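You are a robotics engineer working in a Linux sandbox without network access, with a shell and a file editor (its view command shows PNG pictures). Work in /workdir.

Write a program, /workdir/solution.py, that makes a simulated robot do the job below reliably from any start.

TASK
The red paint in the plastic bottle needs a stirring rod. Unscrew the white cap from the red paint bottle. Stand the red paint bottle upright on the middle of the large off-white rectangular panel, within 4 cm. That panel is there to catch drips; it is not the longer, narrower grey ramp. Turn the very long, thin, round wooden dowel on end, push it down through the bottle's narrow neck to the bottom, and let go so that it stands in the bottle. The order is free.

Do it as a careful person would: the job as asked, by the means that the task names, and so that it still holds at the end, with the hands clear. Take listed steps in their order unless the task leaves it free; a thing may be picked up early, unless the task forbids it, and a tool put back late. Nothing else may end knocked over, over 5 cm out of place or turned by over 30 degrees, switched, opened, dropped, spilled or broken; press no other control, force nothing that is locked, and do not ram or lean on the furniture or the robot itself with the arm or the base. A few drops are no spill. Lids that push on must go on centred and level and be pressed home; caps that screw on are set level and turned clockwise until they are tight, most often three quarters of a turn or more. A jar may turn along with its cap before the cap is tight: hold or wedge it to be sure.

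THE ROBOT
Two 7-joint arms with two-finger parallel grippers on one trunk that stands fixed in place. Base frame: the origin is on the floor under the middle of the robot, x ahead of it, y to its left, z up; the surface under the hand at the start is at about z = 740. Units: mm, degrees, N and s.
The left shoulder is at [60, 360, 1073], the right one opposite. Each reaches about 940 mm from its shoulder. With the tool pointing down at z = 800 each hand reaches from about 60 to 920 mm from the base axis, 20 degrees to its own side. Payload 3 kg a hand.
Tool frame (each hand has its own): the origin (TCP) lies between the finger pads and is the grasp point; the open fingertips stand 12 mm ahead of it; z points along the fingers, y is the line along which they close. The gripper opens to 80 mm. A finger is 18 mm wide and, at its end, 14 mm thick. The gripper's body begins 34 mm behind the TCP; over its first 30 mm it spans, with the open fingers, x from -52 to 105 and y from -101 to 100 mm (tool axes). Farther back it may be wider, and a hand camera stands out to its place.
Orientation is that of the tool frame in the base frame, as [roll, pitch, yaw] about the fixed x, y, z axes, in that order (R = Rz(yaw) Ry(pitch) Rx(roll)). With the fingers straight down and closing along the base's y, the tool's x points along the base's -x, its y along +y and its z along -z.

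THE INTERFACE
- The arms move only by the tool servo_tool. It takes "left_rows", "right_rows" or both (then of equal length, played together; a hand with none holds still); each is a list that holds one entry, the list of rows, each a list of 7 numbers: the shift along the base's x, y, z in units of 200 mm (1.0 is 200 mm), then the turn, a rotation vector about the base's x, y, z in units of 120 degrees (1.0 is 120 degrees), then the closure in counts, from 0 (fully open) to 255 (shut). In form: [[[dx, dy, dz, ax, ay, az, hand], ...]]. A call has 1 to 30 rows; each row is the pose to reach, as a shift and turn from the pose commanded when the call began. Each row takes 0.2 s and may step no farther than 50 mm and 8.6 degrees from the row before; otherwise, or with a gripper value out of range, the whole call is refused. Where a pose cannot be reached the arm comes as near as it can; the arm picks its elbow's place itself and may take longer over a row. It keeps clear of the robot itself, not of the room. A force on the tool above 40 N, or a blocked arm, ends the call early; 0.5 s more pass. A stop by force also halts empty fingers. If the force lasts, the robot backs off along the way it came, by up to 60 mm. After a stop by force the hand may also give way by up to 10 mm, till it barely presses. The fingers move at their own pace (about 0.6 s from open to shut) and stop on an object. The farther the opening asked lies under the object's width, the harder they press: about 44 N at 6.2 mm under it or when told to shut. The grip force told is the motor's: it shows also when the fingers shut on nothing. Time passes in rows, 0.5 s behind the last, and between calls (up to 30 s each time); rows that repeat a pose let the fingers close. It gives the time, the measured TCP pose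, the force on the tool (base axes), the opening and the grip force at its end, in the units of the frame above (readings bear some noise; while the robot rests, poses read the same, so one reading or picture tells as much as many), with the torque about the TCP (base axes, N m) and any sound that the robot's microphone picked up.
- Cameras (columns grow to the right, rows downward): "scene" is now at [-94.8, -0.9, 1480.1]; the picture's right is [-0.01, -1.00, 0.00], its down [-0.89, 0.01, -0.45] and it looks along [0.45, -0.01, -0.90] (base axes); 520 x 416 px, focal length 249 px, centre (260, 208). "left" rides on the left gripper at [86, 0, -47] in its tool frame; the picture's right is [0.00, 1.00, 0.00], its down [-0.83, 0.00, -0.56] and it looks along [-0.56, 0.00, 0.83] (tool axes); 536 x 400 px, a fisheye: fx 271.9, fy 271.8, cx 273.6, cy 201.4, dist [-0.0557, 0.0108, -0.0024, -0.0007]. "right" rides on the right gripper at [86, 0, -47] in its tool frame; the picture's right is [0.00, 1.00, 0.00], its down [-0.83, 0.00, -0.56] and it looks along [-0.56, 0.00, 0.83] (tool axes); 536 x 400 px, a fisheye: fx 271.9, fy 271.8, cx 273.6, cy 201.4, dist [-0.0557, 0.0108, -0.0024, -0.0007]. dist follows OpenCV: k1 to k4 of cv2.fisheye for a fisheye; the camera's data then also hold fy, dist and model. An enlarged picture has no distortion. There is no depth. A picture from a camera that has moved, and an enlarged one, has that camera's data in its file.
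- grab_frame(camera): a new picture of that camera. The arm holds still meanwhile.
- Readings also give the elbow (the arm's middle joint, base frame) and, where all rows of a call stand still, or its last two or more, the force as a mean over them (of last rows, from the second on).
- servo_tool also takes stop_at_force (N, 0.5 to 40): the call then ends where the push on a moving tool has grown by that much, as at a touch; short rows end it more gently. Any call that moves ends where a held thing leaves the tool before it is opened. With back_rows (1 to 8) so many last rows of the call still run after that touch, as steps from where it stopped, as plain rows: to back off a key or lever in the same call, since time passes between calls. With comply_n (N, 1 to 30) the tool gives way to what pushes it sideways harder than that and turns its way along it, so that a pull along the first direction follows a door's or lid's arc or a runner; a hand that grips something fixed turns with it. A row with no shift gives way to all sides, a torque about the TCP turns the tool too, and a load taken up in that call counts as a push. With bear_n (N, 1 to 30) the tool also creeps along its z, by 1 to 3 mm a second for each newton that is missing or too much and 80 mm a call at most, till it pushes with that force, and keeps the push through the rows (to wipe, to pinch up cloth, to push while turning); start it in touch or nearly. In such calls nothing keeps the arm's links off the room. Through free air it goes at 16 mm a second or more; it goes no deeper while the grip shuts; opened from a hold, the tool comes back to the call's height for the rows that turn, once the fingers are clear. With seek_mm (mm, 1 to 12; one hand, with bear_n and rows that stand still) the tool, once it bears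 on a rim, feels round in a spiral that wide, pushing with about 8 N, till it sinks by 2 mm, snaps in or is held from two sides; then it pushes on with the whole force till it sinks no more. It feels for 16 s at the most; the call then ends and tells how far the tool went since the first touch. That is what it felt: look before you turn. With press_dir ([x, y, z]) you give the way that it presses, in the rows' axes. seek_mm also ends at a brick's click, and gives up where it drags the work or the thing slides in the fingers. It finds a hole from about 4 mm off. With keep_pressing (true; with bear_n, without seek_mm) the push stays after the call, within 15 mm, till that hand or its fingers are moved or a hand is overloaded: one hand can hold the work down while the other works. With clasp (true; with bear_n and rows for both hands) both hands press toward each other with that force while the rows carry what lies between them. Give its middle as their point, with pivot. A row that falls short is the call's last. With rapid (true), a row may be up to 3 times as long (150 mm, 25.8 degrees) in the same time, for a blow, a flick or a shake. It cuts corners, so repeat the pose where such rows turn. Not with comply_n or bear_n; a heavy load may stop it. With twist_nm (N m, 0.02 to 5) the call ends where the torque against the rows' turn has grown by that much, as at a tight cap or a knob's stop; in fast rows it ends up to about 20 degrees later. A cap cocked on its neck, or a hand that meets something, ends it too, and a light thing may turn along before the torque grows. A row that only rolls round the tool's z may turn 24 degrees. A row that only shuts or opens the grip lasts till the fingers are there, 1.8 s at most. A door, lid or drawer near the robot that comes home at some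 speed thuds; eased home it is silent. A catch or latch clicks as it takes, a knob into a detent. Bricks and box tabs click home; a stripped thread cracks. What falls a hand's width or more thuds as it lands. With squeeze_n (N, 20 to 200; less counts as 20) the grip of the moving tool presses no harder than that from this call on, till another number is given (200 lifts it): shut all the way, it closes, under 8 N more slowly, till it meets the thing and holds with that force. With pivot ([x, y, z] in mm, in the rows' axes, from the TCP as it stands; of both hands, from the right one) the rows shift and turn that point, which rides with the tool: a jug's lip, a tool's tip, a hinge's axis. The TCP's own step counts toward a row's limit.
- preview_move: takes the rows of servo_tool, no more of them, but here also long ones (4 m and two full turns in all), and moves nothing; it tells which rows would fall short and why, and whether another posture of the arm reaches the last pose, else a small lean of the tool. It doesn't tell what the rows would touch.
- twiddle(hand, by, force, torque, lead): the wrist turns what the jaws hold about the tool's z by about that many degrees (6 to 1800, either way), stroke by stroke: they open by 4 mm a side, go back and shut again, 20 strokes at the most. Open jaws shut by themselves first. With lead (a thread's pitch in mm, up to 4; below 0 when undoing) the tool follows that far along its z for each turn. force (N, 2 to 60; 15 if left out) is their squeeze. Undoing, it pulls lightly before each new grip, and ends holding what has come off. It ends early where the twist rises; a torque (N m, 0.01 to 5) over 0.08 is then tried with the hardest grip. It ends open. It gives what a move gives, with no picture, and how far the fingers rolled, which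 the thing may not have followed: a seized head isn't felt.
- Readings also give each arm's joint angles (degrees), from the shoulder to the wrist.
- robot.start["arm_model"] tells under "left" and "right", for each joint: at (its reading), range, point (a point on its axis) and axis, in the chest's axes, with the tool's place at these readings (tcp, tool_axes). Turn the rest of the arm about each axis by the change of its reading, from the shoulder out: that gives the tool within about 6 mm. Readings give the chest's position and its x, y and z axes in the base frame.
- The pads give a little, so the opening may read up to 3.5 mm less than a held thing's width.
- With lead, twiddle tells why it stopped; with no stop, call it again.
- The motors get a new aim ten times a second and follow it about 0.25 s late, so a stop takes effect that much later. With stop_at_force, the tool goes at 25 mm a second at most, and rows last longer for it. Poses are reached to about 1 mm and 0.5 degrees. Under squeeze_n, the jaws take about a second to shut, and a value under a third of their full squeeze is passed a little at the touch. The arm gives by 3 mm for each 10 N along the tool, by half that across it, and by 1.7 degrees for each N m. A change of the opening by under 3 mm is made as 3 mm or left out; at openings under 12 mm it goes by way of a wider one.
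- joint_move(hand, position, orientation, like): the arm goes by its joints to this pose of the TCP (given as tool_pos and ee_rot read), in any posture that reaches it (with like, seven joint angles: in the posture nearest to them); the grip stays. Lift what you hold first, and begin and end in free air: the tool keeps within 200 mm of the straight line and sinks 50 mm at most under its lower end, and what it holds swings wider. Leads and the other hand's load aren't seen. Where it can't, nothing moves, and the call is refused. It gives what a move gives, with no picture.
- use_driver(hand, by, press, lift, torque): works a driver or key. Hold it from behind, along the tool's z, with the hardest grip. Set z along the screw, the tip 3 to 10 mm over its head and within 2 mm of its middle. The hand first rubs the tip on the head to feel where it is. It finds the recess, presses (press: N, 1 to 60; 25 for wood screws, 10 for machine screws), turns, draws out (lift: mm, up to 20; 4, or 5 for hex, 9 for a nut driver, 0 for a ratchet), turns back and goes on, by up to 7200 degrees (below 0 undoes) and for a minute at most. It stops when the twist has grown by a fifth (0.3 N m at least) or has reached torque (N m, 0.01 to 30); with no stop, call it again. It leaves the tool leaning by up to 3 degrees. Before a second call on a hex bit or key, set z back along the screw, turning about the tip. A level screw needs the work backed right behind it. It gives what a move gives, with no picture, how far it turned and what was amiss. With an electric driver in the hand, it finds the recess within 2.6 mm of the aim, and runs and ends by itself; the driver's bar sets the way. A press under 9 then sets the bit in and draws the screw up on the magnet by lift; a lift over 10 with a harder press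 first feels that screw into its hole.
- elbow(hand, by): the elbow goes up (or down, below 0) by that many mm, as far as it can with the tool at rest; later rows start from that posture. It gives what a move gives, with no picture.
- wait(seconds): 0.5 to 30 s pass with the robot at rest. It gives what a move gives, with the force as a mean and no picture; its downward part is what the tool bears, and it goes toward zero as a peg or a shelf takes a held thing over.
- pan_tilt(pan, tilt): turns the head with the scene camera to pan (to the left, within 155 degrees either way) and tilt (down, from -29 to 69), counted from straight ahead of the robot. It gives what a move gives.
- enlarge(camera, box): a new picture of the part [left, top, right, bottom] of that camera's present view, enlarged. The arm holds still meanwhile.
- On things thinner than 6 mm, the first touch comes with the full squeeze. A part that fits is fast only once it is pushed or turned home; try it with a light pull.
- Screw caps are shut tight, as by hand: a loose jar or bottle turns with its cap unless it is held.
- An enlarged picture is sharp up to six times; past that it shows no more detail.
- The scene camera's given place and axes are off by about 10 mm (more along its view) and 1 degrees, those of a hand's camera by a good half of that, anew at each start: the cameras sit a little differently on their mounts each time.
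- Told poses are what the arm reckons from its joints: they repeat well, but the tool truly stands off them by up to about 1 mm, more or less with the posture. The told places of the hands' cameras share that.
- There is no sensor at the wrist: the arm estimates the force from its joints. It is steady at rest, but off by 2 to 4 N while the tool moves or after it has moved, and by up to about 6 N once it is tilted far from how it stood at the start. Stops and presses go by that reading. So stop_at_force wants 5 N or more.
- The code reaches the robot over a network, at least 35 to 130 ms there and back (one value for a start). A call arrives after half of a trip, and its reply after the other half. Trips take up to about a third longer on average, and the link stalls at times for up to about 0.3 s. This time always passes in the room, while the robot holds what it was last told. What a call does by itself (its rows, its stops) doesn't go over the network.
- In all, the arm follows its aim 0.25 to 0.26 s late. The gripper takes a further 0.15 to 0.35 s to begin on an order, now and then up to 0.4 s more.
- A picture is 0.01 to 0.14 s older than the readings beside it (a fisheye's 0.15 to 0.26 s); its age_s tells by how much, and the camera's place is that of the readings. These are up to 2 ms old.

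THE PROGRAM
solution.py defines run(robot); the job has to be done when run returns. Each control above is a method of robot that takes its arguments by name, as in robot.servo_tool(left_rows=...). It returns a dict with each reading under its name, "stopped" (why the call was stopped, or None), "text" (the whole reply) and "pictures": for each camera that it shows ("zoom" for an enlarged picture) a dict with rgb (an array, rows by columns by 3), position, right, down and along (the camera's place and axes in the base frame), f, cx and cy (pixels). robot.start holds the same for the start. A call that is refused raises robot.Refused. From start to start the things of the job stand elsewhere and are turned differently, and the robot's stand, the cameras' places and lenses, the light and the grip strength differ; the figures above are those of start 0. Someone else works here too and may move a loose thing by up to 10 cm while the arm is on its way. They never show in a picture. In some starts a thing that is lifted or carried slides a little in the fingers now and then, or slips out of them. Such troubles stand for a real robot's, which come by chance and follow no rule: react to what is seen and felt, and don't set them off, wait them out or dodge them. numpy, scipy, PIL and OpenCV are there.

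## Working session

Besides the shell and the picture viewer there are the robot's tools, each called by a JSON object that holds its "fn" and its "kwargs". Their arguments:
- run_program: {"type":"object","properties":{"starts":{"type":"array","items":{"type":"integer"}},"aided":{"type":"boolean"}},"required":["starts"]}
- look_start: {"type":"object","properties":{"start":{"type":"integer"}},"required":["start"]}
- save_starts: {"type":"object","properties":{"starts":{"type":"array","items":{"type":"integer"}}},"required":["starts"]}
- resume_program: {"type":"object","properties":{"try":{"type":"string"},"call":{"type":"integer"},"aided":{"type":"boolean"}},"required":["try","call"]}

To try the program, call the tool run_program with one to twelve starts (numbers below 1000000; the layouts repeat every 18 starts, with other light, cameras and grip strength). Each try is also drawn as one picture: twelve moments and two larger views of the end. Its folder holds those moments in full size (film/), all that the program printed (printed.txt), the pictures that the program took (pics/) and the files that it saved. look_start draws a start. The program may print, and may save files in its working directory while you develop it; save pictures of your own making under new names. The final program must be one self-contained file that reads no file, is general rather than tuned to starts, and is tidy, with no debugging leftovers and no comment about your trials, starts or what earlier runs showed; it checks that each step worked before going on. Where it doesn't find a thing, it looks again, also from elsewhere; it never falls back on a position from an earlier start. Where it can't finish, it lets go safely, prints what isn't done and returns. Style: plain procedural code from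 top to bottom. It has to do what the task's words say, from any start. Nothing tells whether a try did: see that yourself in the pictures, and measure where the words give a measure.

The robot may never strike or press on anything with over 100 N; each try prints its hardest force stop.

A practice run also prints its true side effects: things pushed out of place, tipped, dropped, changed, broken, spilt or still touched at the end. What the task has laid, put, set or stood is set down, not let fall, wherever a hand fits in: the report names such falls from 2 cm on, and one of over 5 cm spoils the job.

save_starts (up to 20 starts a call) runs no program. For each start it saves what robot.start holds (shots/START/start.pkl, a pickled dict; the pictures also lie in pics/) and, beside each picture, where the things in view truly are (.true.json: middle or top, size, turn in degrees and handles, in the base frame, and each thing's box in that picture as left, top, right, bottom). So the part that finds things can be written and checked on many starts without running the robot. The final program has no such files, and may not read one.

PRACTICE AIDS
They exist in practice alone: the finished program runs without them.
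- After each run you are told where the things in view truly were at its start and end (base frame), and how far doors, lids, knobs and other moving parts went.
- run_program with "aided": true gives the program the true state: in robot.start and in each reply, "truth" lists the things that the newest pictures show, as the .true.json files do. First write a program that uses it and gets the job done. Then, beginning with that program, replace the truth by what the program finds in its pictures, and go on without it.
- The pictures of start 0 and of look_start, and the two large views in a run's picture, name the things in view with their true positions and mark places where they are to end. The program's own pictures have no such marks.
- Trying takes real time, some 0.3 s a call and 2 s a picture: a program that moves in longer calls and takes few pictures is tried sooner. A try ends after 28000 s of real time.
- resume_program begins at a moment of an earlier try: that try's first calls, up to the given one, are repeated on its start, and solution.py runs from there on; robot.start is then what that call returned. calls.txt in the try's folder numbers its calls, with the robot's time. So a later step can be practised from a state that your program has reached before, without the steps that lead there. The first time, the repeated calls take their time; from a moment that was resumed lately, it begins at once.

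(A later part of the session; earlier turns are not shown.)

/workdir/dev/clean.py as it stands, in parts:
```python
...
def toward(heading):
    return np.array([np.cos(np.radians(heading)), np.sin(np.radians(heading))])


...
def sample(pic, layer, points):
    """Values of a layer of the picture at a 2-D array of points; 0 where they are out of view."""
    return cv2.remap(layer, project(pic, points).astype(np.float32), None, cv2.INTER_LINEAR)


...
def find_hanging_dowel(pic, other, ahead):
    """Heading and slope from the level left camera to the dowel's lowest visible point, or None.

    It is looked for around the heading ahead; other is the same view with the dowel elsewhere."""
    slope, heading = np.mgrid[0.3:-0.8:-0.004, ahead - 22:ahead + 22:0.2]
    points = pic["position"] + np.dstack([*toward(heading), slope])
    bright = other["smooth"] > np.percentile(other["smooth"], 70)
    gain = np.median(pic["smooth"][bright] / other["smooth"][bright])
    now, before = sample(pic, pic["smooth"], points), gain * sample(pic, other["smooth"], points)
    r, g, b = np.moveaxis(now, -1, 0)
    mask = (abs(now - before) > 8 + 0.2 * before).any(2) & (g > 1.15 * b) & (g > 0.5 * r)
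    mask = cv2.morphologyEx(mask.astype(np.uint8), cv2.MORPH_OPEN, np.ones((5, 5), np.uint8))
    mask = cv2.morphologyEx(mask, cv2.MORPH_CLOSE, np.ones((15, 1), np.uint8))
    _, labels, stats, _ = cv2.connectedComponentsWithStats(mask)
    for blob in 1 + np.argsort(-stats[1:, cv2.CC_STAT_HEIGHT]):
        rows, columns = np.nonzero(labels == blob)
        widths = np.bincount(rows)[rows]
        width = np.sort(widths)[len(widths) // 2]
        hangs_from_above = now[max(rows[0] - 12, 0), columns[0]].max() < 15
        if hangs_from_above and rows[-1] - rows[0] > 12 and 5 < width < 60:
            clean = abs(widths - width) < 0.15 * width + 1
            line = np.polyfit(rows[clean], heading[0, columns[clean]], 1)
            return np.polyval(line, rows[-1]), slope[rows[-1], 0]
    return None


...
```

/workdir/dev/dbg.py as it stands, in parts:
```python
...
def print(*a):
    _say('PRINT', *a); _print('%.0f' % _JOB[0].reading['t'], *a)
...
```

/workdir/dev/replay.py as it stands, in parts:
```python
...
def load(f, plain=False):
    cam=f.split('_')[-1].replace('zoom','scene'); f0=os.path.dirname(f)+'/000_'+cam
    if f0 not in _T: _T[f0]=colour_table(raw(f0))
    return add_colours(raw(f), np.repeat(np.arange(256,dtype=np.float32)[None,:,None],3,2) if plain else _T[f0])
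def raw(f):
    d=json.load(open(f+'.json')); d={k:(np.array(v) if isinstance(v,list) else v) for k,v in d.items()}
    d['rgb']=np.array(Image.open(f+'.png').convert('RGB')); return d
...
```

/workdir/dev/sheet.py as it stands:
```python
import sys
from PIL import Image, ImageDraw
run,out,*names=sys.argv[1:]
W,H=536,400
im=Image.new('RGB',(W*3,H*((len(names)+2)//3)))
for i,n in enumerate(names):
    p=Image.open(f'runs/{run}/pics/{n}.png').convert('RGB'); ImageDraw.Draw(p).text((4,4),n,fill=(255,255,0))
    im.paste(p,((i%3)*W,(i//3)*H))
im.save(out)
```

```bash
cd /workdir && sed -i 's/and 5 < width < 60:/and 5 < width < 110:/' dev/p1_vision.py && cat dev/build.sh && dev/build.sh clean && diff solution.py dev/final_v6.py; cp solution.py dev/final_v7.py; ls dev/clean.py -la; cat > /tmp/w2.py <<'EOF'
import sys,glob,os
sys.path.insert(0,'/workdir/dev')
from replay import *
import final_v6, final_v7
R='runs/051_start702/pics/'
ref=load(R+'127_left')
for n in (142,146,160,173,186):
    p=load(R+'%d_left'%n); print(n,final_v6.find_hanging_dowel(p,ref,270),final_v7.find_hanging_dowel(p,ref,270))
same=diff=0
for run in sorted(glob.glob('runs/05[01]_*')+glob.glob('runs/041_*')+glob.glob('runs/032_*')):
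    fs=sorted(glob.glob(run+'/pics/*_left.png')); ns=[int(os.path.basename(f)[:3]) for f in fs]
    for i in range(len(ns)-3):
        if ns[i+2]-ns[i]<9 and 10<ns[i+3]-ns[i+2]<30 and raw(fs[i][:-4])['along'][2]>-0.7 and raw(fs[i+3][:-4])['along'][2]>-0.7 and np.linalg.norm(raw(fs[i][:-4])['position']-raw(fs[i+3][:-4])['position'])<3:
            e,a,b,c=[load(f[:-4]) for f in fs[i:i+4]]
            for args in ((a,b,239),(b,a,301),(c,b,270),(e,b,270),(a,b,270)):
                x,y=final_v6.find_hanging_dowel(*args),final_v7.find_hanging_dowel(*args)
                if x==y: same+=1
                else: diff+=1; print(run,args[2],x,y)
            break
print(same,diff)
EOF
python3 /tmp/w2.py
```

```text
#!/bin/bash
cd /workdir/dev; cat p0_head.py p1_vision.py p2_motion.py p3_job.py > clean.py
if [ "$1" = clean ]; then cp clean.py ../solution.py; elif [ "$1" = faults ]; then cat clean.py dbg.py faults.py > ../solution.py; else cat clean.py dbg.py > ../solution.py; fi
python3 -m pyflakes clean.py 2>/dev/null; python3 -c "import ast;ast.parse(open('/workdir/solution.py').read())"; wc -l clean.py
1068 clean.py
331c331
<         if hangs_from_above and rows[-1] - rows[0] > 12 and 5 < width < 110:
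---
>         if hangs_from_above and rows[-1] - rows[0] > 12 and 5 < width < 60:
-rw-r--r-- 1 agent agent 48457 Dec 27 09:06 dev/clean.py
142 None (np.float64(272.81060046778373), np.float64(-0.288))
146 None (np.float64(272.8035080950663), np.float64(-0.288))
160 None (np.float64(271.4635204807048), np.float64(-0.288))
173 (np.float64(271.5117239834006), np.float64(-0.288)) (np.float64(271.5117239834006), np.float64(-0.288))
186 None (np.float64(271.5421175170666), np.float64(-0.288))
runs/051_start702 270 None (np.float64(272.81060046778373), np.float64(-0.288))
234 1
```

{"fn": "run_program", "kwargs": {"starts": [702,706,707,708,709,710,711,712,713,714,715,716]}}

```text
start 702: the program ran to its end; ended at 245 s after 151 calls; force stops 0; side effects: none; picture: runs/052_start702/film.png
truly, at the start (base frame, mm): red paint bottle middle [396.0, 56.0, 806.0], turned -92.0 degrees; spare floor panel middle [472.0, 371.0, 744.0], turned -19.0 degrees; wooden dowel middle [450.0, -222.0, 742.0], turned -30.0 degrees; lid middle [396.0, 56.0, 862.0], turned -92.0 degrees; model skip middle [680.0, 5.0, 763.0], turned 0.0 degrees; spare wheel middle [670.0, -245.0, 751.0], turned -90.0 degrees
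truly, at the end (base frame, mm): red paint bottle middle [471.0, 368.0, 814.0], turned -92.0 degrees; spare floor panel middle [472.0, 371.0, 744.0], turned -19.0 degrees; wooden dowel middle [470.0, 362.0, 892.0], turned 177.0 degrees; lid middle [454.0, -72.0, 754.0], turned 152.0 degrees; model skip middle [680.0, 5.0, 763.0], turned 0.0 degrees; spare wheel middle [670.0, -245.0, 751.0], turned -90.0 degrees; model timber middle [735.0, -138.0, 747.0], turned -85.0 degrees; model timber middle [760.0, -75.0, 747.0], turned -104.0 degrees
truly, parts that move: near cab door turns from 0 (shut) to 80 (open) degrees: 0 at the start, 0 to 0 on the way, 0 at the end; far cab door turns from 0 (shut) to 80 (open) degrees: 0 at the start, 0 to 0 on the way, 0 at the end; truck front wheels turns from 0 (shut) to 360 (open) degrees: -0 at the start, -0 to -0 on the way, -0 at the end
The open bottle stands on the panel with the dowel in it.

start 706: the program ran to its end; ended at 265 s after 166 calls; force stops 0; side effects: none; picture: runs/052_start706/film.png
truly, at the start (base frame, mm): red paint bottle middle [567.0, -95.0, 806.0], turned 23.0 degrees; spare floor panel middle [435.0, 119.0, 744.0], turned -74.0 degrees; wooden dowel middle [450.0, -272.0, 742.0], turned -30.0 degrees; lid middle [567.0, -95.0, 862.0], turned 23.0 degrees; far cab door middle [549.0, -595.0, 899.0], turned to 0.0 degrees (shut 0.0, open 80.0); near cab door middle [375.0, -595.0, 899.0], turned to 0.0 degrees (shut 0.0, open 80.0); spare wheel middle [670.0, -295.0, 751.0], turned -90.0 degrees; green battery middle [680.0, -400.0, 750.0], turned -86.0 degrees; model timber middle [735.0, -188.0, 747.0], turned -85.0 degrees; model timber middle [750.0,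 -210.0, 747.0], turned -86.0 degrees; model truck middle [462.0, -807.0, 885.0], turned -90.0 degrees; paint brush middle [764.0, 241.0, 745.0], turned 5.0 degrees
truly, at the end (base frame, mm): red paint bottle middle [440.0, 124.0, 814.0], turned 24.0 degrees; spare floor panel middle [435.0, 119.0, 744.0], turned -74.0 degrees; wooden dowel middle [441.0, 131.0, 892.0], turned 175.0 degrees; lid middle [424.0, -172.0, 754.0], turned -90.0 degrees; model skip middle [680.0, -45.0, 763.0], turned 0.0 degrees; spare wheel middle [670.0, -295.0, 751.0], turned -90.0 degrees; model timber middle [735.0, -188.0, 747.0], turned -85.0 degrees; model timber middle [750.0, -210.0, 747.0], turned -86.0 degrees; model timber middle [760.0, -125.0, 747.0], turned -104.0 degrees
truly, parts that move: far cab door turns from 0 (shut) to 80 (open) degrees: 0 at the start, 0 to 0 on the way, 0 at the end; near cab door turns from 0 (shut) to 80 (open) degrees: 0 at the start, 0 to 0 on the way, 0 at the end; truck front wheels turns from 0 (shut) to 360 (open) degrees: -0 at the start, -0 to -0 on the way, -0 at the end
The open bottle stands on the panel with the dowel in it.

start 707: the program ran to its end; ended at 654 s after 378 calls; force stops 0; side effects: none; picture: runs/052_start707/film.png
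truly, at the start (base frame, mm): red paint bottle middle [412.0, 50.0, 806.0], turned 3.0 degrees; spare floor panel middle [476.0, 311.0, 744.0], turned 21.0 degrees; wooden dowel middle [450.0, -222.0, 742.0], turned -30.0 degrees; lid middle [412.0, 50.0, 862.0], turned 3.0 degrees; spare wheel middle [670.0, -245.0, 751.0], turned -90.0 degrees; far cab door middle [549.0, -545.0, 899.0], turned to 0.0 degrees (shut 0.0, open 80.0); model timber middle [735.0, -138.0, 747.0], turned -85.0 degrees; green battery middle [680.0, -350.0, 750.0], turned -86.0 degrees; model timber middle [750.0, -160.0, 747.0], turned -86.0 degrees; model skip middle [680.0, 5.0, 763.0], turned 0.0 degrees; model pallet middle [775.0, -255.0, 745.0], turned -99.0 degrees
truly, at the end (base frame, mm): red paint bottle middle [489.0, 314.0, 814.0], turned 9.0 degrees; spare floor panel middle [476.0, 311.0, 744.0], turned 21.0 degrees; wooden dowel middle [454.0, -222.0, 742.0], turned -32.0 degrees; near cab door middle [375.0, -545.0, 899.0], turned to 0.0 degrees (shut 0.0, open 80.0); spare wheel middle [670.0, -245.0, 751.0], turned -90.0 degrees; far cab door middle [549.0, -545.0, 899.0], turned to 0.0 degrees (shut 0.0, open 80.0); lid middle [473.0, -10.0, 754.0], turned -42.0 degrees; green battery middle [680.0, -350.0, 750.0], turned -86.0 degrees; truck front wheels middle [462.0, -565.0, 783.0], turned to -0.0 degrees (shut 0.0, open 360.0); model truck middle [462.0, -757.0, 885.0], turned -90.0 degrees; yellow wire end middle [652.0, -501.0, 741.0], turned -85.0 degrees; model timber middle [735.0, -138.0, 747.0], turned -85.0 degrees; model timber middle [750.0, -160.0, 747.0], turned -86.0 degrees; stray screw middle [713.0, -453.0, 742.0], turned -149.0 degrees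; model pallet middle [775.0, -255.0, 745.0], turned -99.0 degrees; stray screw middle [738.0, -428.0, 742.0], turned 55.0 degrees
truly, parts that move: far cab door turns from 0 (shut) to 80 (open) degrees: 0 at the start, 0 to 0 on the way, 0 at the end; near cab door turns from 0 (shut) to 80 (open) degrees: 0 at the start, 0 to 0 on the way, 0 at the end; truck front wheels turns from 0 (shut) to 360 (open) degrees: -0 at the start, -0 to -0 on the way, -0 at the end
Setback: the cap clings to a finger.
Setback: the dowel's lower end is not to be seen.
Setback: the dowel's lower end is not to be seen.
Setback: the dowel's lower end is not to be seen.
Setback: the dowel's lower end is not to be seen.
Setback: the dowel's lower end is not to be seen.
Setback: the dowel's lower end is not to be seen.
Not done: standing the dowel in the bottle.

start 708: the program ran to its end; ended at 258 s after 166 calls; force stops 0; side effects: none; picture: runs/052_start708/film.png
truly, at the start (base frame, mm): red paint bottle middle [568.0, 34.0, 806.0], turned -50.0 degrees; spare floor panel middle [455.0, 440.0, 744.0], turned 146.0 degrees; wooden dowel middle [450.0, -272.0, 742.0], turned -30.0 degrees; lid middle [568.0, 34.0, 862.0], turned -50.0 degrees; spare wheel middle [670.0, -295.0, 751.0], turned -90.0 degrees; model skip middle [680.0, -45.0, 763.0], turned 0.0 degrees
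truly, at the end (base frame, mm): red paint bottle middle [464.0, 433.0, 814.0], turned -45.0 degrees; spare floor panel middle [455.0, 440.0, 744.0], turned 146.0 degrees; wooden dowel middle [471.0, 433.0, 892.0], turned -177.0 degrees; lid middle [459.0, -73.0, 754.0], turned -165.0 degrees; model skip middle [680.0, -45.0, 763.0], turned 0.0 degrees; model timber middle [735.0, -188.0, 747.0], turned -85.0 degrees; model timber middle [760.0, -125.0, 747.0], turned -104.0 degrees
truly, parts that move: near cab door turns from 0 (shut) to 80 (open) degrees: 0 at the start, 0 to 0 on the way, 0 at the end; far cab door turns from 0 (shut) to 80 (open) degrees: 0 at the start, 0 to 0 on the way, 0 at the end; truck front wheels turns from 0 (shut) to 360 (open) degrees: -0 at the start, -0 to -0 on the way, -0 at the end; drill switch turns from 0 (shut) to 24 (open) degrees: -0 at the start, -0 to -0 on the way, -0 at the end
The open bottle stands on the panel with the dowel in it.

start 709: the program ran to its end; ended at 260 s after 158 calls; force stops 0; side effects: none; picture: runs/052_start709/film.png
truly, at the start (base frame, mm): red paint bottle middle [454.0, 20.0, 806.0], turned -114.0 degrees; spare floor panel middle [496.0, 521.0, 744.0], turned -42.0 degrees; wooden dowel middle [500.0, -172.0, 742.0], turned -30.0 degrees; lid middle [454.0, 20.0, 862.0], turned -114.0 degrees
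truly, at the end (base frame, mm): red paint bottle middle [492.0, 508.0, 814.0], turned -111.0 degrees; spare floor panel middle [496.0, 521.0, 744.0], turned -42.0 degrees; wooden dowel middle [486.0, 507.0, 892.0], turned -177.0 degrees; lid middle [469.0, -69.0, 754.0], turned 133.0 degrees; model skip middle [730.0, 55.0, 763.0], turned 0.0 degrees; spare wheel middle [720.0, -195.0, 751.0], turned -90.0 degrees
truly, parts that move: near cab door turns from 0 (shut) to 80 (open) degrees: 0 at the start, 0 to 0 on the way, 0 at the end; truck front wheels turns from 0 (shut) to 360 (open) degrees: -0 at the start, -0 to -0 on the way, -0 at the end; far cab door turns from 0 (shut) to 80 (open) degrees: 0 at the start, 0 to 0 on the way, 0 at the end
The open bottle stands on the panel with the dowel in it.

start 710: the program ran to its end; ended at 256 s after 154 calls; force stops 0; side effects: none; picture: runs/052_start710/film.png
truly, at the start (base frame, mm): red paint bottle middle [564.0, -103.0, 806.0], turned 85.0 degrees; spare floor panel middle [414.0, 382.0, 744.0], turned -178.0 degrees; wooden dowel middle [450.0, -272.0, 742.0], turned -30.0 degrees; far cab door middle [549.0, -595.0, 899.0], turned to 0.0 degrees (shut 0.0, open 80.0); lid middle [564.0, -103.0, 862.0], turned 85.0 degrees; spare wheel middle [670.0, -295.0, 751.0], turned -90.0 degrees; green battery middle [680.0, -400.0, 750.0], turned -86.0 degrees; near cab door middle [375.0, -595.0, 899.0], turned to 0.0 degrees (shut 0.0, open 80.0); model truck middle [462.0, -807.0, 885.0], turned -90.0 degrees; paint brush middle [764.0, 241.0, 745.0], turned 5.0 degrees; model pallet middle [775.0, -305.0, 745.0], turned -99.0 degrees; model pallet middle [795.0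, -425.0, 745.0], turned -69.0 degrees; yellow duster middle [773.0, 106.0, 740.0], its own corners [[673.0, 210.0, 741.0], [667.0, 12.0, 741.0], [866.0, 6.0, 742.0], [872.0, 203.0, 741.0]], 100% lying open; model timber middle [750.0, -210.0, 747.0], turned -86.0 degrees; model timber middle [735.0, -188.0, 747.0], turned -85.0 degrees; paint stirrer middle [791.0, 284.0, 744.0], turned -10.0 degrees
truly, at the end (base frame, mm): red paint bottle middle [412.0, 368.0, 814.0], turned 82.0 degrees; spare floor panel middle [414.0, 382.0, 744.0], turned -178.0 degrees; wooden dowel middle [413.0, 374.0, 892.0], turned 176.0 degrees; lid middle [464.0, -68.0, 754.0], turned -32.0 degrees; model skip middle [680.0, -45.0, 763.0], turned 0.0 degrees; model timber middle [735.0, -188.0, 747.0], turned -85.0 degrees; model timber middle [760.0, -125.0, 747.0], turned -104.0 degrees
truly, parts that move: far cab door turns from 0 (shut) to 80 (open) degrees: 0 at the start, 0 to 0 on the way, 0 at the end; near cab door turns from 0 (shut) to 80 (open) degrees: 0 at the start, 0 to 0 on the way, 0 at the end; truck front wheels turns from 0 (shut) to 360 (open) degrees: -0 at the start, -0 to -0 on the way, -0 at the end
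The open bottle stands on the panel with the dowel in it.

start 711: the program ran to its end; ended at 279 s after 168 calls; force stops 0; side effects: none; picture: runs/052_start711/film.png
truly, at the start (base frame, mm): red paint bottle middle [415.0, 277.0, 806.0], turned -8.0 degrees; spare floor panel middle [456.0, 525.0, 744.0], turned 139.0 degrees; wooden dowel middle [450.0, -222.0, 742.0], turned -30.0 degrees; lid middle [415.0, 277.0, 862.0], turned -8.0 degrees; model skip middle [680.0, 5.0, 763.0], turned 0.0 degrees
truly, at the end (base frame, mm): red paint bottle middle [456.0, 525.0, 814.0], turned -9.0 degrees; spare floor panel middle [456.0, 525.0, 744.0], turned 139.0 degrees; wooden dowel middle [456.0, 519.0, 892.0], turned 180.0 degrees; lid middle [436.0, -72.0, 754.0], turned -123.0 degrees; model skip middle [680.0, 5.0, 763.0], turned 0.0 degrees; spare wheel middle [670.0, -245.0, 751.0], turned -90.0 degrees; model timber middle [735.0, -138.0, 747.0], turned -85.0 degrees; model timber middle [760.0, -75.0, 747.0], turned -104.0 degrees; model timber middle [750.0, -160.0, 747.0], turned -86.0 degrees
truly, parts that move: near cab door turns from 0 (shut) to 80 (open) degrees: 0 at the start, 0 to 0 on the way, 0 at the end; far cab door turns from 0 (shut) to 80 (open) degrees: 0 at the start, 0 to 0 on the way, 0 at the end; truck front wheels turns from 0 (shut) to 360 (open) degrees: -0 at the start, -0 to -0 on the way, -0 at the end; drill switch turns from 0 (shut) to 24 (open) degrees: -0 at the start, -0 to -0 on the way, -0 at the end
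The open bottle stands on the panel with the dowel in it.

start 712: the program ran to its end; ended at 238 s after 154 calls; force stops 0; side effects: none; picture: runs/052_start712/film.png
truly, at the start (base frame, mm): red paint bottle middle [534.0, 103.0, 806.0], turned 145.0 degrees; spare floor panel middle [465.0, 285.0, 744.0], turned -127.0 degrees; wooden dowel middle [450.0, -222.0, 742.0], turned -30.0 degrees; lid middle [534.0, 103.0, 862.0], turned 145.0 degrees; spare wheel middle [670.0, -245.0, 751.0], turned -90.0 degrees; model skip middle [680.0, 5.0, 763.0], turned 0.0 degrees; model timber middle [735.0, -138.0, 747.0], turned -85.0 degrees; model timber middle [750.0, -160.0, 747.0], turned -86.0 degrees; far cab door middle [549.0, -545.0, 899.0], turned to 0.0 degrees (shut 0.0, open 80.0); green battery middle [680.0, -350.0, 750.0], turned -86.0 degrees; model timber middle [760.0, -75.0, 747.0], turned -104.0 degrees
truly, at the end (base frame, mm): red paint bottle middle [461.0, 288.0, 814.0], turned 145.0 degrees; spare floor panel middle [465.0, 285.0, 744.0], turned -127.0 degrees; wooden dowel middle [461.0, 281.0, 892.0], turned 178.0 degrees; lid middle [452.0, -72.0, 754.0], turned 29.0 degrees; model skip middle [680.0, 5.0, 763.0], turned 0.0 degrees; spare wheel middle [670.0, -245.0, 751.0], turned -90.0 degrees; model timber middle [735.0, -138.0, 747.0], turned -85.0 degrees; model timber middle [760.0, -75.0, 747.0], turned -104.0 degrees; model timber middle [750.0, -160.0, 747.0], turned -86.0 degrees
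truly, parts that move: far cab door turns from 0 (shut) to 80 (open) degrees: 0 at the start, 0 to 0 on the way, 0 at the end; near cab door turns from 0 (shut) to 80 (open) degrees: 0 at the start, 0 to 0 on the way, 0 at the end; truck front wheels turns from 0 (shut) to 360 (open) degrees: -0 at the start, -0 to -0 on the way, -0 at the end
The open bottle stands on the panel with the dowel in it.

start 713: the program ran to its end; ended at 258 s after 158 calls; force stops 0; side effects: none; picture: runs/052_start713/film.png
truly, at the start (base frame, mm): red paint bottle middle [578.0, 136.0, 806.0], turned 126.0 degrees; spare floor panel middle [509.0, 434.0, 744.0], turned 58.0 degrees; wooden dowel middle [500.0, -222.0, 742.0], turned -30.0 degrees; lid middle [578.0, 136.0, 862.0], turned 126.0 degrees
truly, at the end (base frame, mm): red paint bottle middle [499.0, 429.0, 814.0], turned 128.0 degrees; spare floor panel middle [509.0, 434.0, 744.0], turned 58.0 degrees; wooden dowel middle [505.0, 428.0, 892.0], turned 179.0 degrees; lid middle [476.0, -68.0, 754.0], turned 10.0 degrees; model skip middle [730.0, 5.0, 763.0], turned 0.0 degrees; spare wheel middle [720.0, -245.0, 751.0], turned -90.0 degrees
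truly, parts that move: near cab door turns from 0 (shut) to 80 (open) degrees: 0 at the start, 0 to 0 on the way, 0 at the end; far cab door turns from 0 (shut) to 80 (open) degrees: 0 at the start, 0 to 0 on the way, 0 at the end; truck front wheels turns from 0 (shut) to 360 (open) degrees: -0 at the start, -0 to -0 on the way, -0 at the end
The open bottle stands on the panel with the dowel in it.

start 714: the program ran to its end; ended at 254 s after 164 calls; force stops 0; side effects: none; picture: runs/052_start714/film.png
truly, at the start (base frame, mm): red paint bottle middle [547.0, 92.0, 806.0], turned -95.0 degrees; spare floor panel middle [531.0, 474.0, 744.0], turned -3.0 degrees; wooden dowel middle [500.0, -272.0, 742.0], turned -30.0 degrees; lid middle [547.0, 92.0, 862.0], turned -95.0 degrees; model skip middle [730.0, -45.0, 763.0], turned 0.0 degrees; model timber middle [785.0, -188.0, 747.0], turned -85.0 degrees; model timber middle [810.0, -125.0, 747.0], turned -104.0 degrees; cup of nuts middle [855.0, -35.0, 770.0], turned -90.0 degrees; model timber middle [800.0, -210.0, 747.0], turned -86.0 degrees; spare wheel middle [720.0, -295.0, 751.0], turned -90.0 degrees
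truly, at the end (base frame, mm): red paint bottle middle [539.0, 466.0, 814.0], turned -95.0 degrees; spare floor panel middle [531.0, 474.0, 744.0], turned -3.0 degrees; wooden dowel middle [546.0, 467.0, 892.0], turned -176.0 degrees; lid middle [481.0, -70.0, 754.0], turned 147.0 degrees; model skip middle [730.0, -45.0, 763.0], turned 0.0 degrees
truly, parts that move: near cab door turns from 0 (shut) to 80 (open) degrees: 0 at the start, 0 to 0 on the way, 0 at the end; far cab door turns from 0 (shut) to 80 (open) degrees: 0 at the start, 0 to 0 on the way, 0 at the end; truck front wheels turns from 0 (shut) to 360 (open) degrees: -0 at the start, -0 to -0 on the way, -0 at the end; drill switch turns from 0 (shut) to 24 (open) degrees: -0 at the start, -0 to -0 on the way, -0 at the end
The open bottle stands on the panel with the dowel in it.

start 715: the program ran to its end; ended at 290 s after 174 calls; force stops 0; side effects: none; picture: runs/052_start715/film.png
truly, at the start (base frame, mm): red paint bottle middle [512.0, 330.0, 806.0], turned -118.0 degrees; spare floor panel middle [479.0, 492.0, 744.0], turned -139.0 degrees; wooden dowel middle [500.0, -172.0, 742.0], turned -30.0 degrees; lid middle [512.0, 330.0, 862.0], turned -118.0 degrees
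truly, at the end (base frame, mm): red paint bottle middle [481.0, 494.0, 814.0], turned -116.0 degrees; spare floor panel middle [479.0, 492.0, 744.0], turned -139.0 degrees; wooden dowel middle [481.0, 501.0, 892.0], turned -177.0 degrees; lid middle [478.0, -67.0, 754.0], turned 127.0 degrees; model skip middle [730.0, 55.0, 763.0], turned 0.0 degrees; spare wheel middle [720.0, -195.0, 751.0], turned -90.0 degrees; model timber middle [785.0, -88.0, 747.0], turned -85.0 degrees
truly, parts that move: near cab door turns from 0 (shut) to 80 (open) degrees: 0 at the start, 0 to 0 on the way, 0 at the end; far cab door turns from 0 (shut) to 80 (open) degrees: 0 at the start, 0 to 0 on the way, 0 at the end; truck front wheels turns from 0 (shut) to 360 (open) degrees: -0 at the start, -0 to -0 on the way, -0 at the end
The open bottle stands on the panel with the dowel in it.

start 716: the program ran to its end; ended at 265 s after 166 calls; force stops 0; side effects: none; picture: runs/052_start716/film.png
truly, at the start (base frame, mm): red paint bottle middle [540.0, 173.0, 806.0], turned 45.0 degrees; spare floor panel middle [508.0, 571.0, 744.0], turned 123.0 degrees; wooden dowel middle [450.0, -172.0, 742.0], turned -30.0 degrees; lid middle [540.0, 173.0, 862.0], turned 45.0 degrees
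truly, at the end (base frame, mm): red paint bottle middle [515.0, 577.0, 814.0], turned 45.0 degrees; spare floor panel middle [508.0, 571.0, 744.0], turned 123.0 degrees; wooden dowel middle [515.0, 584.0, 892.0], turned -176.0 degrees; lid middle [426.0, -66.0, 754.0], turned -71.0 degrees; model skip middle [680.0, 55.0, 763.0], turned 0.0 degrees; spare wheel middle [670.0, -195.0, 751.0], turned -90.0 degrees; model timber middle [735.0, -88.0, 747.0], turned -85.0 degrees; model timber middle [750.0, -110.0, 747.0], turned -86.0 degrees; model timber middle [760.0, -25.0, 747.0], turned -104.0 degrees
truly, parts that move: near cab door turns from 0 (shut) to 80 (open) degrees: 0 at the start, 0 to 0 on the way, 0 at the end; far cab door turns from 0 (shut) to 80 (open) degrees: 0 at the start, 0 to 0 on the way, 0 at the end; truck front wheels turns from 0 (shut) to 360 (open) degrees: -0 at the start, -0 to -0 on the way, -0 at the end; drill switch turns from 0 (shut) to 24 (open) degrees: -0 at the start, -0 to -0 on the way, -0 at the end
The open bottle stands on the panel with the dowel in it.
```

```bash
cd /workdir && ls runs/052_start707/pics | grep png | head -50 | tr '\n' ' '
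```

```text
000_left.png 000_right.png 000_scene.png 002_left.png 004_right.png 008_right.png 010_right.png 013_right.png 015_right.png 019_right.png 022_right.png 025_right.png 027_right.png 038_right.png 043_right.png 049_right.png 101_right.png 115_left.png 136_right.png 138_left.png 143_right.png 147_right.png 149_right.png 155_right.png 163_left.png 165_left.png 169_left.png 184_left.png 188_right.png 192_right.png 195_right.png 199_right.png 207_left.png 209_left.png 212_left.png 227_left.png 231_right.png 235_right.png 237_right.png 242_right.png 250_left.png 252_left.png 255_left.png 269_left.png 273_right.png 278_right.png 280_right.png 284_right.png 292_left.png 294_left.png 
```

View /workdir/runs/052_start707/film.png

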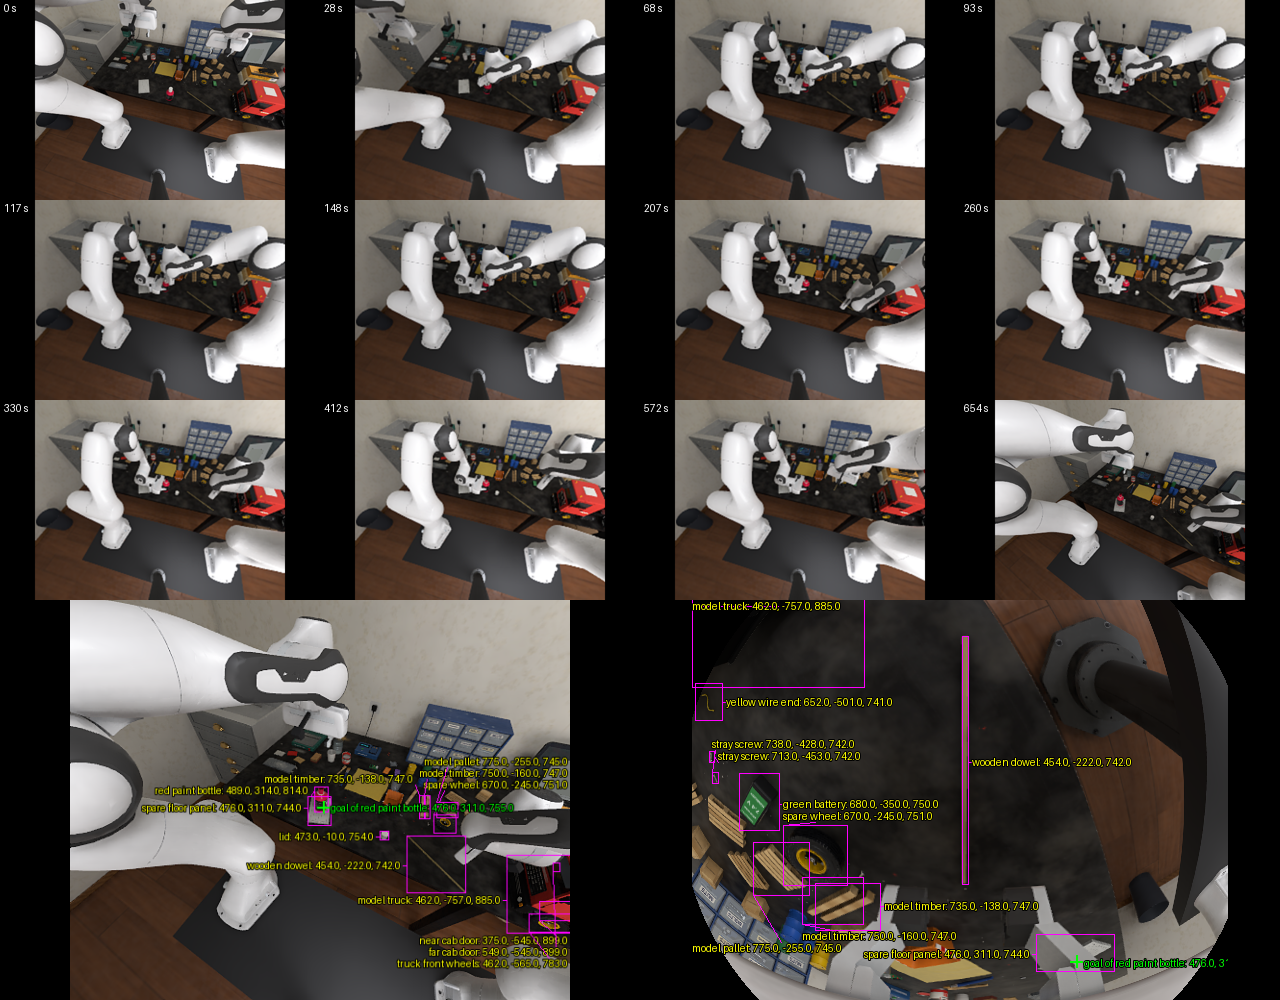

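```bash
cd /workdir && python3 dev/sheet.py 052_start707 /tmp/a.png 101_right 115_left 136_right 138_left 143_right 163_left 165_left 169_left 209_left
```

```text
(no output)
```

View /tmp/a.png

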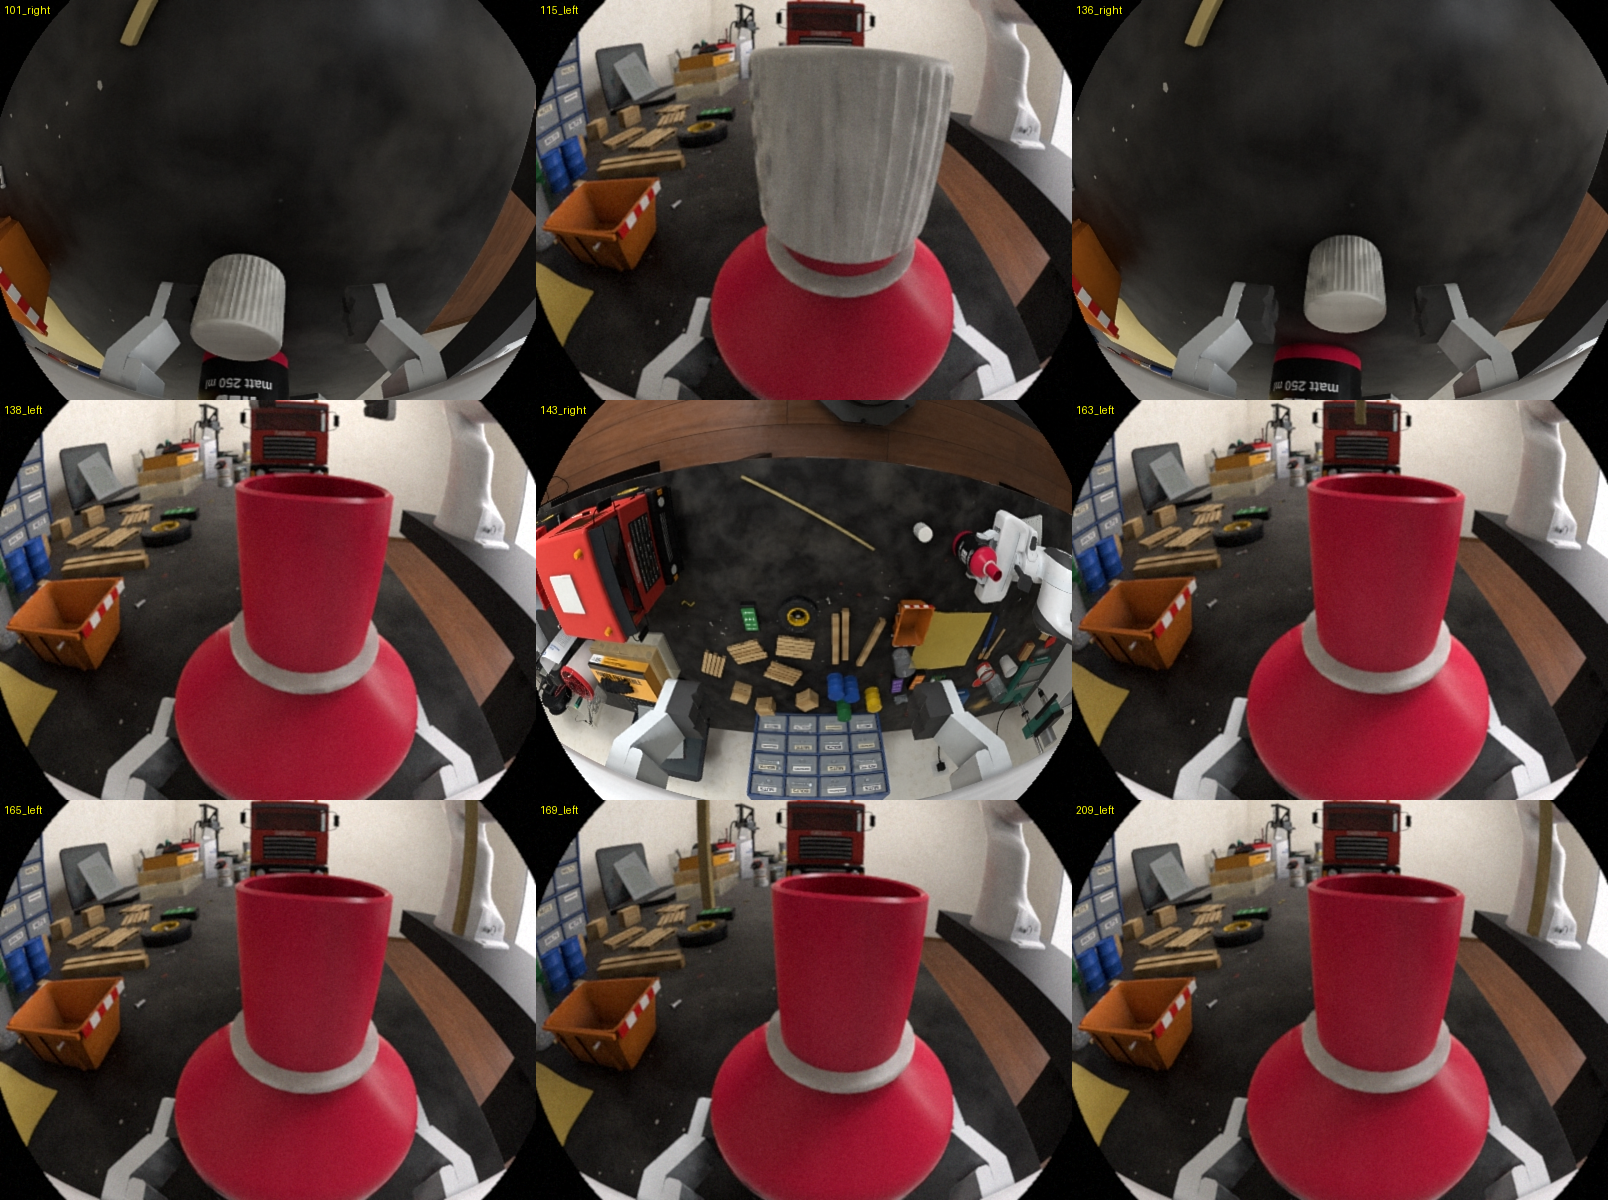

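```bash
cd /workdir && cat > /tmp/w3.py <<'EOF'
import sys,glob,os
sys.path.insert(0,'/workdir/dev')
from replay import *
R='runs/052_start707/pics/'
a,b=load(R+'165_left'),load(R+'169_left')
ims=[]
for pic,other,ahead in ((a,b,231),(a,b,236),(b,a,293),(b,a,298)):
    slope, heading = np.mgrid[0.3:-0.8:-0.004, ahead - 22:ahead + 22:0.2]
    points = pic["position"] + np.dstack([*toward(heading), slope])
    bright = other["smooth"] > np.percentile(other["smooth"], 70)
    gain = np.median(pic["smooth"][bright] / other["smooth"][bright])
    now, before = sample(pic, pic["smooth"], points), gain * sample(pic, other["smooth"], points)
    r, g, b_ = np.moveaxis(now, -1, 0)
    m1=(abs(now - before) > 8 + 0.2 * before).any(2); m2=(g > 1.15 * b_) & (g > 0.5 * r)
    mask = cv2.morphologyEx((m1&m2).astype(np.uint8), cv2.MORPH_OPEN, np.ones((5, 5), np.uint8))
    mask = cv2.morphologyEx(mask, cv2.MORPH_CLOSE, np.ones((15, 1), np.uint8))
    _, labels, stats, _ = cv2.connectedComponentsWithStats(mask)
    for blob in 1 + np.argsort(-stats[1:, cv2.CC_STAT_HEIGHT]):
        rows, columns = np.nonzero(labels == blob)
        w = np.bincount(rows)[rows]
        print(ahead,rows[0],rows[-1],np.sort(w)[len(w)//2],now[max(rows[0] - 12, 0), columns[0]], 'dowel',now[rows,columns].mean(0))
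    print(find_hanging_dowel(pic,other,ahead))
    g3=lambda m:np.dstack([m*255]*3)
    ims.append(np.hstack([now,before,g3(m1),g3(m2),g3(mask)]))
Image.fromarray(np.clip(np.vstack(ims),0,255).astype(np.uint8)).save('/tmp/a.png')
EOF
python3 /tmp/w3.py
```

```text
231 0 130 14 [33.1 28.6 20.1] dowel [83.4 68.7 44.8]
None
236 0 130 14 [33.1 28.6 20.1] dowel [83.4 68.7 44.8]
None
293 24 130 14 [0. 0. 0.] dowel [83.1 69.6 45.1]
(np.float64(291.4814737912351), np.float64(-0.22000000000000003))
298 24 130 14 [0. 0. 0.] dowel [83.1 69.6 45.1]
(np.float64(291.4814737912351), np.float64(-0.22000000000000003))
```

View /tmp/a.png

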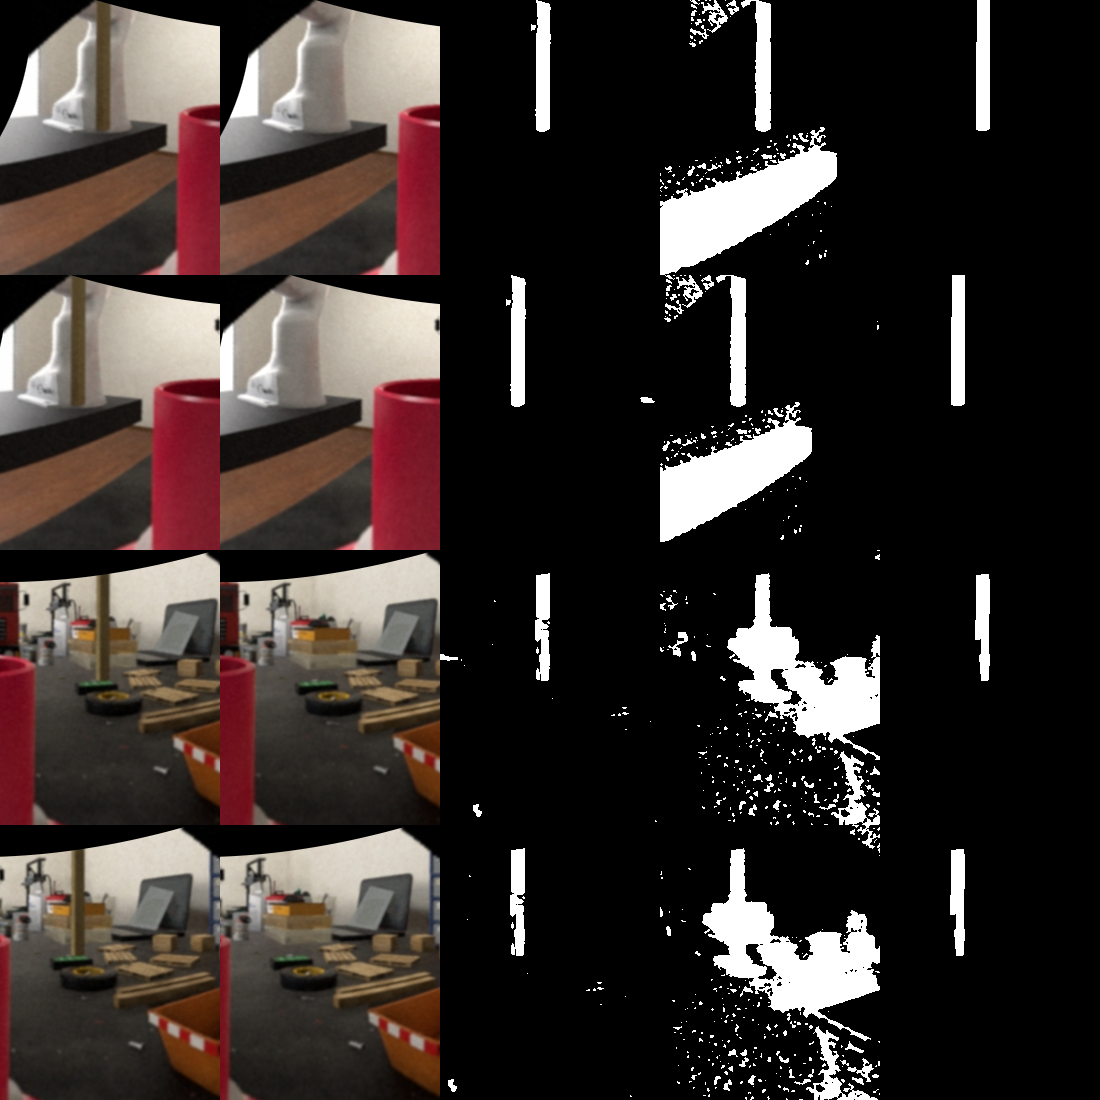

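```bash
cd /workdir && ls shots | wc -l && ls shots/10000 shots/10000/pics && python3 - <<'EOF'
import pickle,glob,json,numpy as np
from scipy.spatial.transform import Rotation as R
np.set_printoptions(precision=1,suppress=True,linewidth=160)
rows={'left':[],'right':[]}; names=[]
for f in sorted(glob.glob('shots/*/start.pkl')):
    s=pickle.load(open(f,'rb')); names.append(f.split('/')[1])
    for h in rows:
        p=s['pictures'][h]; r=R.from_euler('xyz',s[h+'_ee_rot'],degrees=True).inv()
        pos=r.apply(np.array(p['position'])-s[h+'_tool_pos']); al=r.apply(p['along']); ri=r.apply(p['right'])
        rows[h].append([*pos,np.degrees(np.arctan2(-al[0],al[2])),np.degrees(np.arcsin(al[1])),np.degrees(np.arcsin(ri[0])),p['f'],p['cx'],p['cy']])
for h in rows:
    a=np.array(rows[h]); print(h); print('mean',a.mean(0)); print('std ',a.std(0)); print('min ',a.min(0)); print('max ',a.max(0))
print(json.dumps(json.load(open(glob.glob('shots/10000/pics/*left*.true.json')[0])))[:900])
EOF
ls dev
```

```text
178
shots/10000:
pics
start.pkl

shots/10000/pics:
000_left.json
000_left.png
000_left.true.json
000_right.json
000_right.png
000_right.true.json
000_scene.json
000_scene.png
000_scene.true.json
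left
mean [ 85.8   0.1 -46.4  34.2  -0.   -0.  271.9 273.6 201.4]
std  [0.9 0.8 0.5 0.1 0.1 0.1 0.  0.  0. ]
min  [ 83.1  -1.6 -47.   34.   -0.1  -0.2 271.9 273.6 201.4]
max  [ 87.2   1.4 -43.4  34.4   0.2   0.2 271.9 273.6 201.4]
right
mean [ 85.7   0.1 -47.6  34.2  -0.   -0.  271.9 273.6 201.4]
std  [0.7 0.7 0.4 0.1 0.1 0.1 0.  0.  0. ]
min  [ 83.4  -1.3 -48.   34.   -0.2  -0.2 271.9 273.6 201.4]
max  [ 88.3   1.3 -43.6  34.4   0.1   0.2 271.9 273.6 201.4]
{"time_s": 0.0, "things": [{"name": "red paint bottle", "centre": [534.0, 103.0, 806.0], "size": [64.0, 64.0, 133.0], "yaw": 145.0, "tilt": 0, "foot_top_z": [740.0, 873.0], "box": [175, 114, 223, 166]}, {"name": "spare floor panel", "centre": [465.0, 285.0, 744.0], "size": [160.0, 100.0, 8.0], "yaw": -127.0, "tilt": 0, "foot_top_z": [740.0, 748.0], "box": [251, 46, 360, 142]}, {"name": "wooden dowel", "centre": [450.0, -222.0, 742.0], "size": [5.0, 5.0, 281.0], "yaw": -30.0, "tilt": 90, "foot_top_z": [740.0, 745.0], "box": [24, 62, 128, 152]}, {"name": "lid", "centre": [534.0, 103.0, 862.0], "size": [30.0, 30.0, 28.0], "yaw": 145.0, "tilt": 0, "foot_top_z": [848.0, 876.0], "box": [176, 145, 200, 172]}, {"name": "spare wheel", "centre": [670.0, -245.0, 751.0], "size": [86.0, 86.0, 22.0], "yaw": -90.0, "tilt": 0, "foot_top_z": [740.0, 762.0], "box": [71, 180, 100, 213]}]}
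build.sh
clean.py
dbg.py
e1.py
e2.py
exp_cap.py
exp_deep.py
exp_pinch.py
exp_touch.py
faults.py
faults_lean.py
final_v1.py
final_v2.py
final_v3.py
final_v4.py
final_v6.py
final_v7.py
kin.py
lib0.py
mont.py
moved.py
p0_head.py
p1_vision.py
p2_motion.py
p3_job.py
replay.py
score.py
sheet.py
shots.pkl
show.py
slides.py
st1.py
sum.py
t1.py
t10.py
t11.py
t12.py
t13.py
t14.py
t15.pkl
t15.py
t16.py
t17.py
t2.py
t3.py
t4.py
t5.py
t6.py
t7.py
t8.py
t8b.py
t9.py
v1
```

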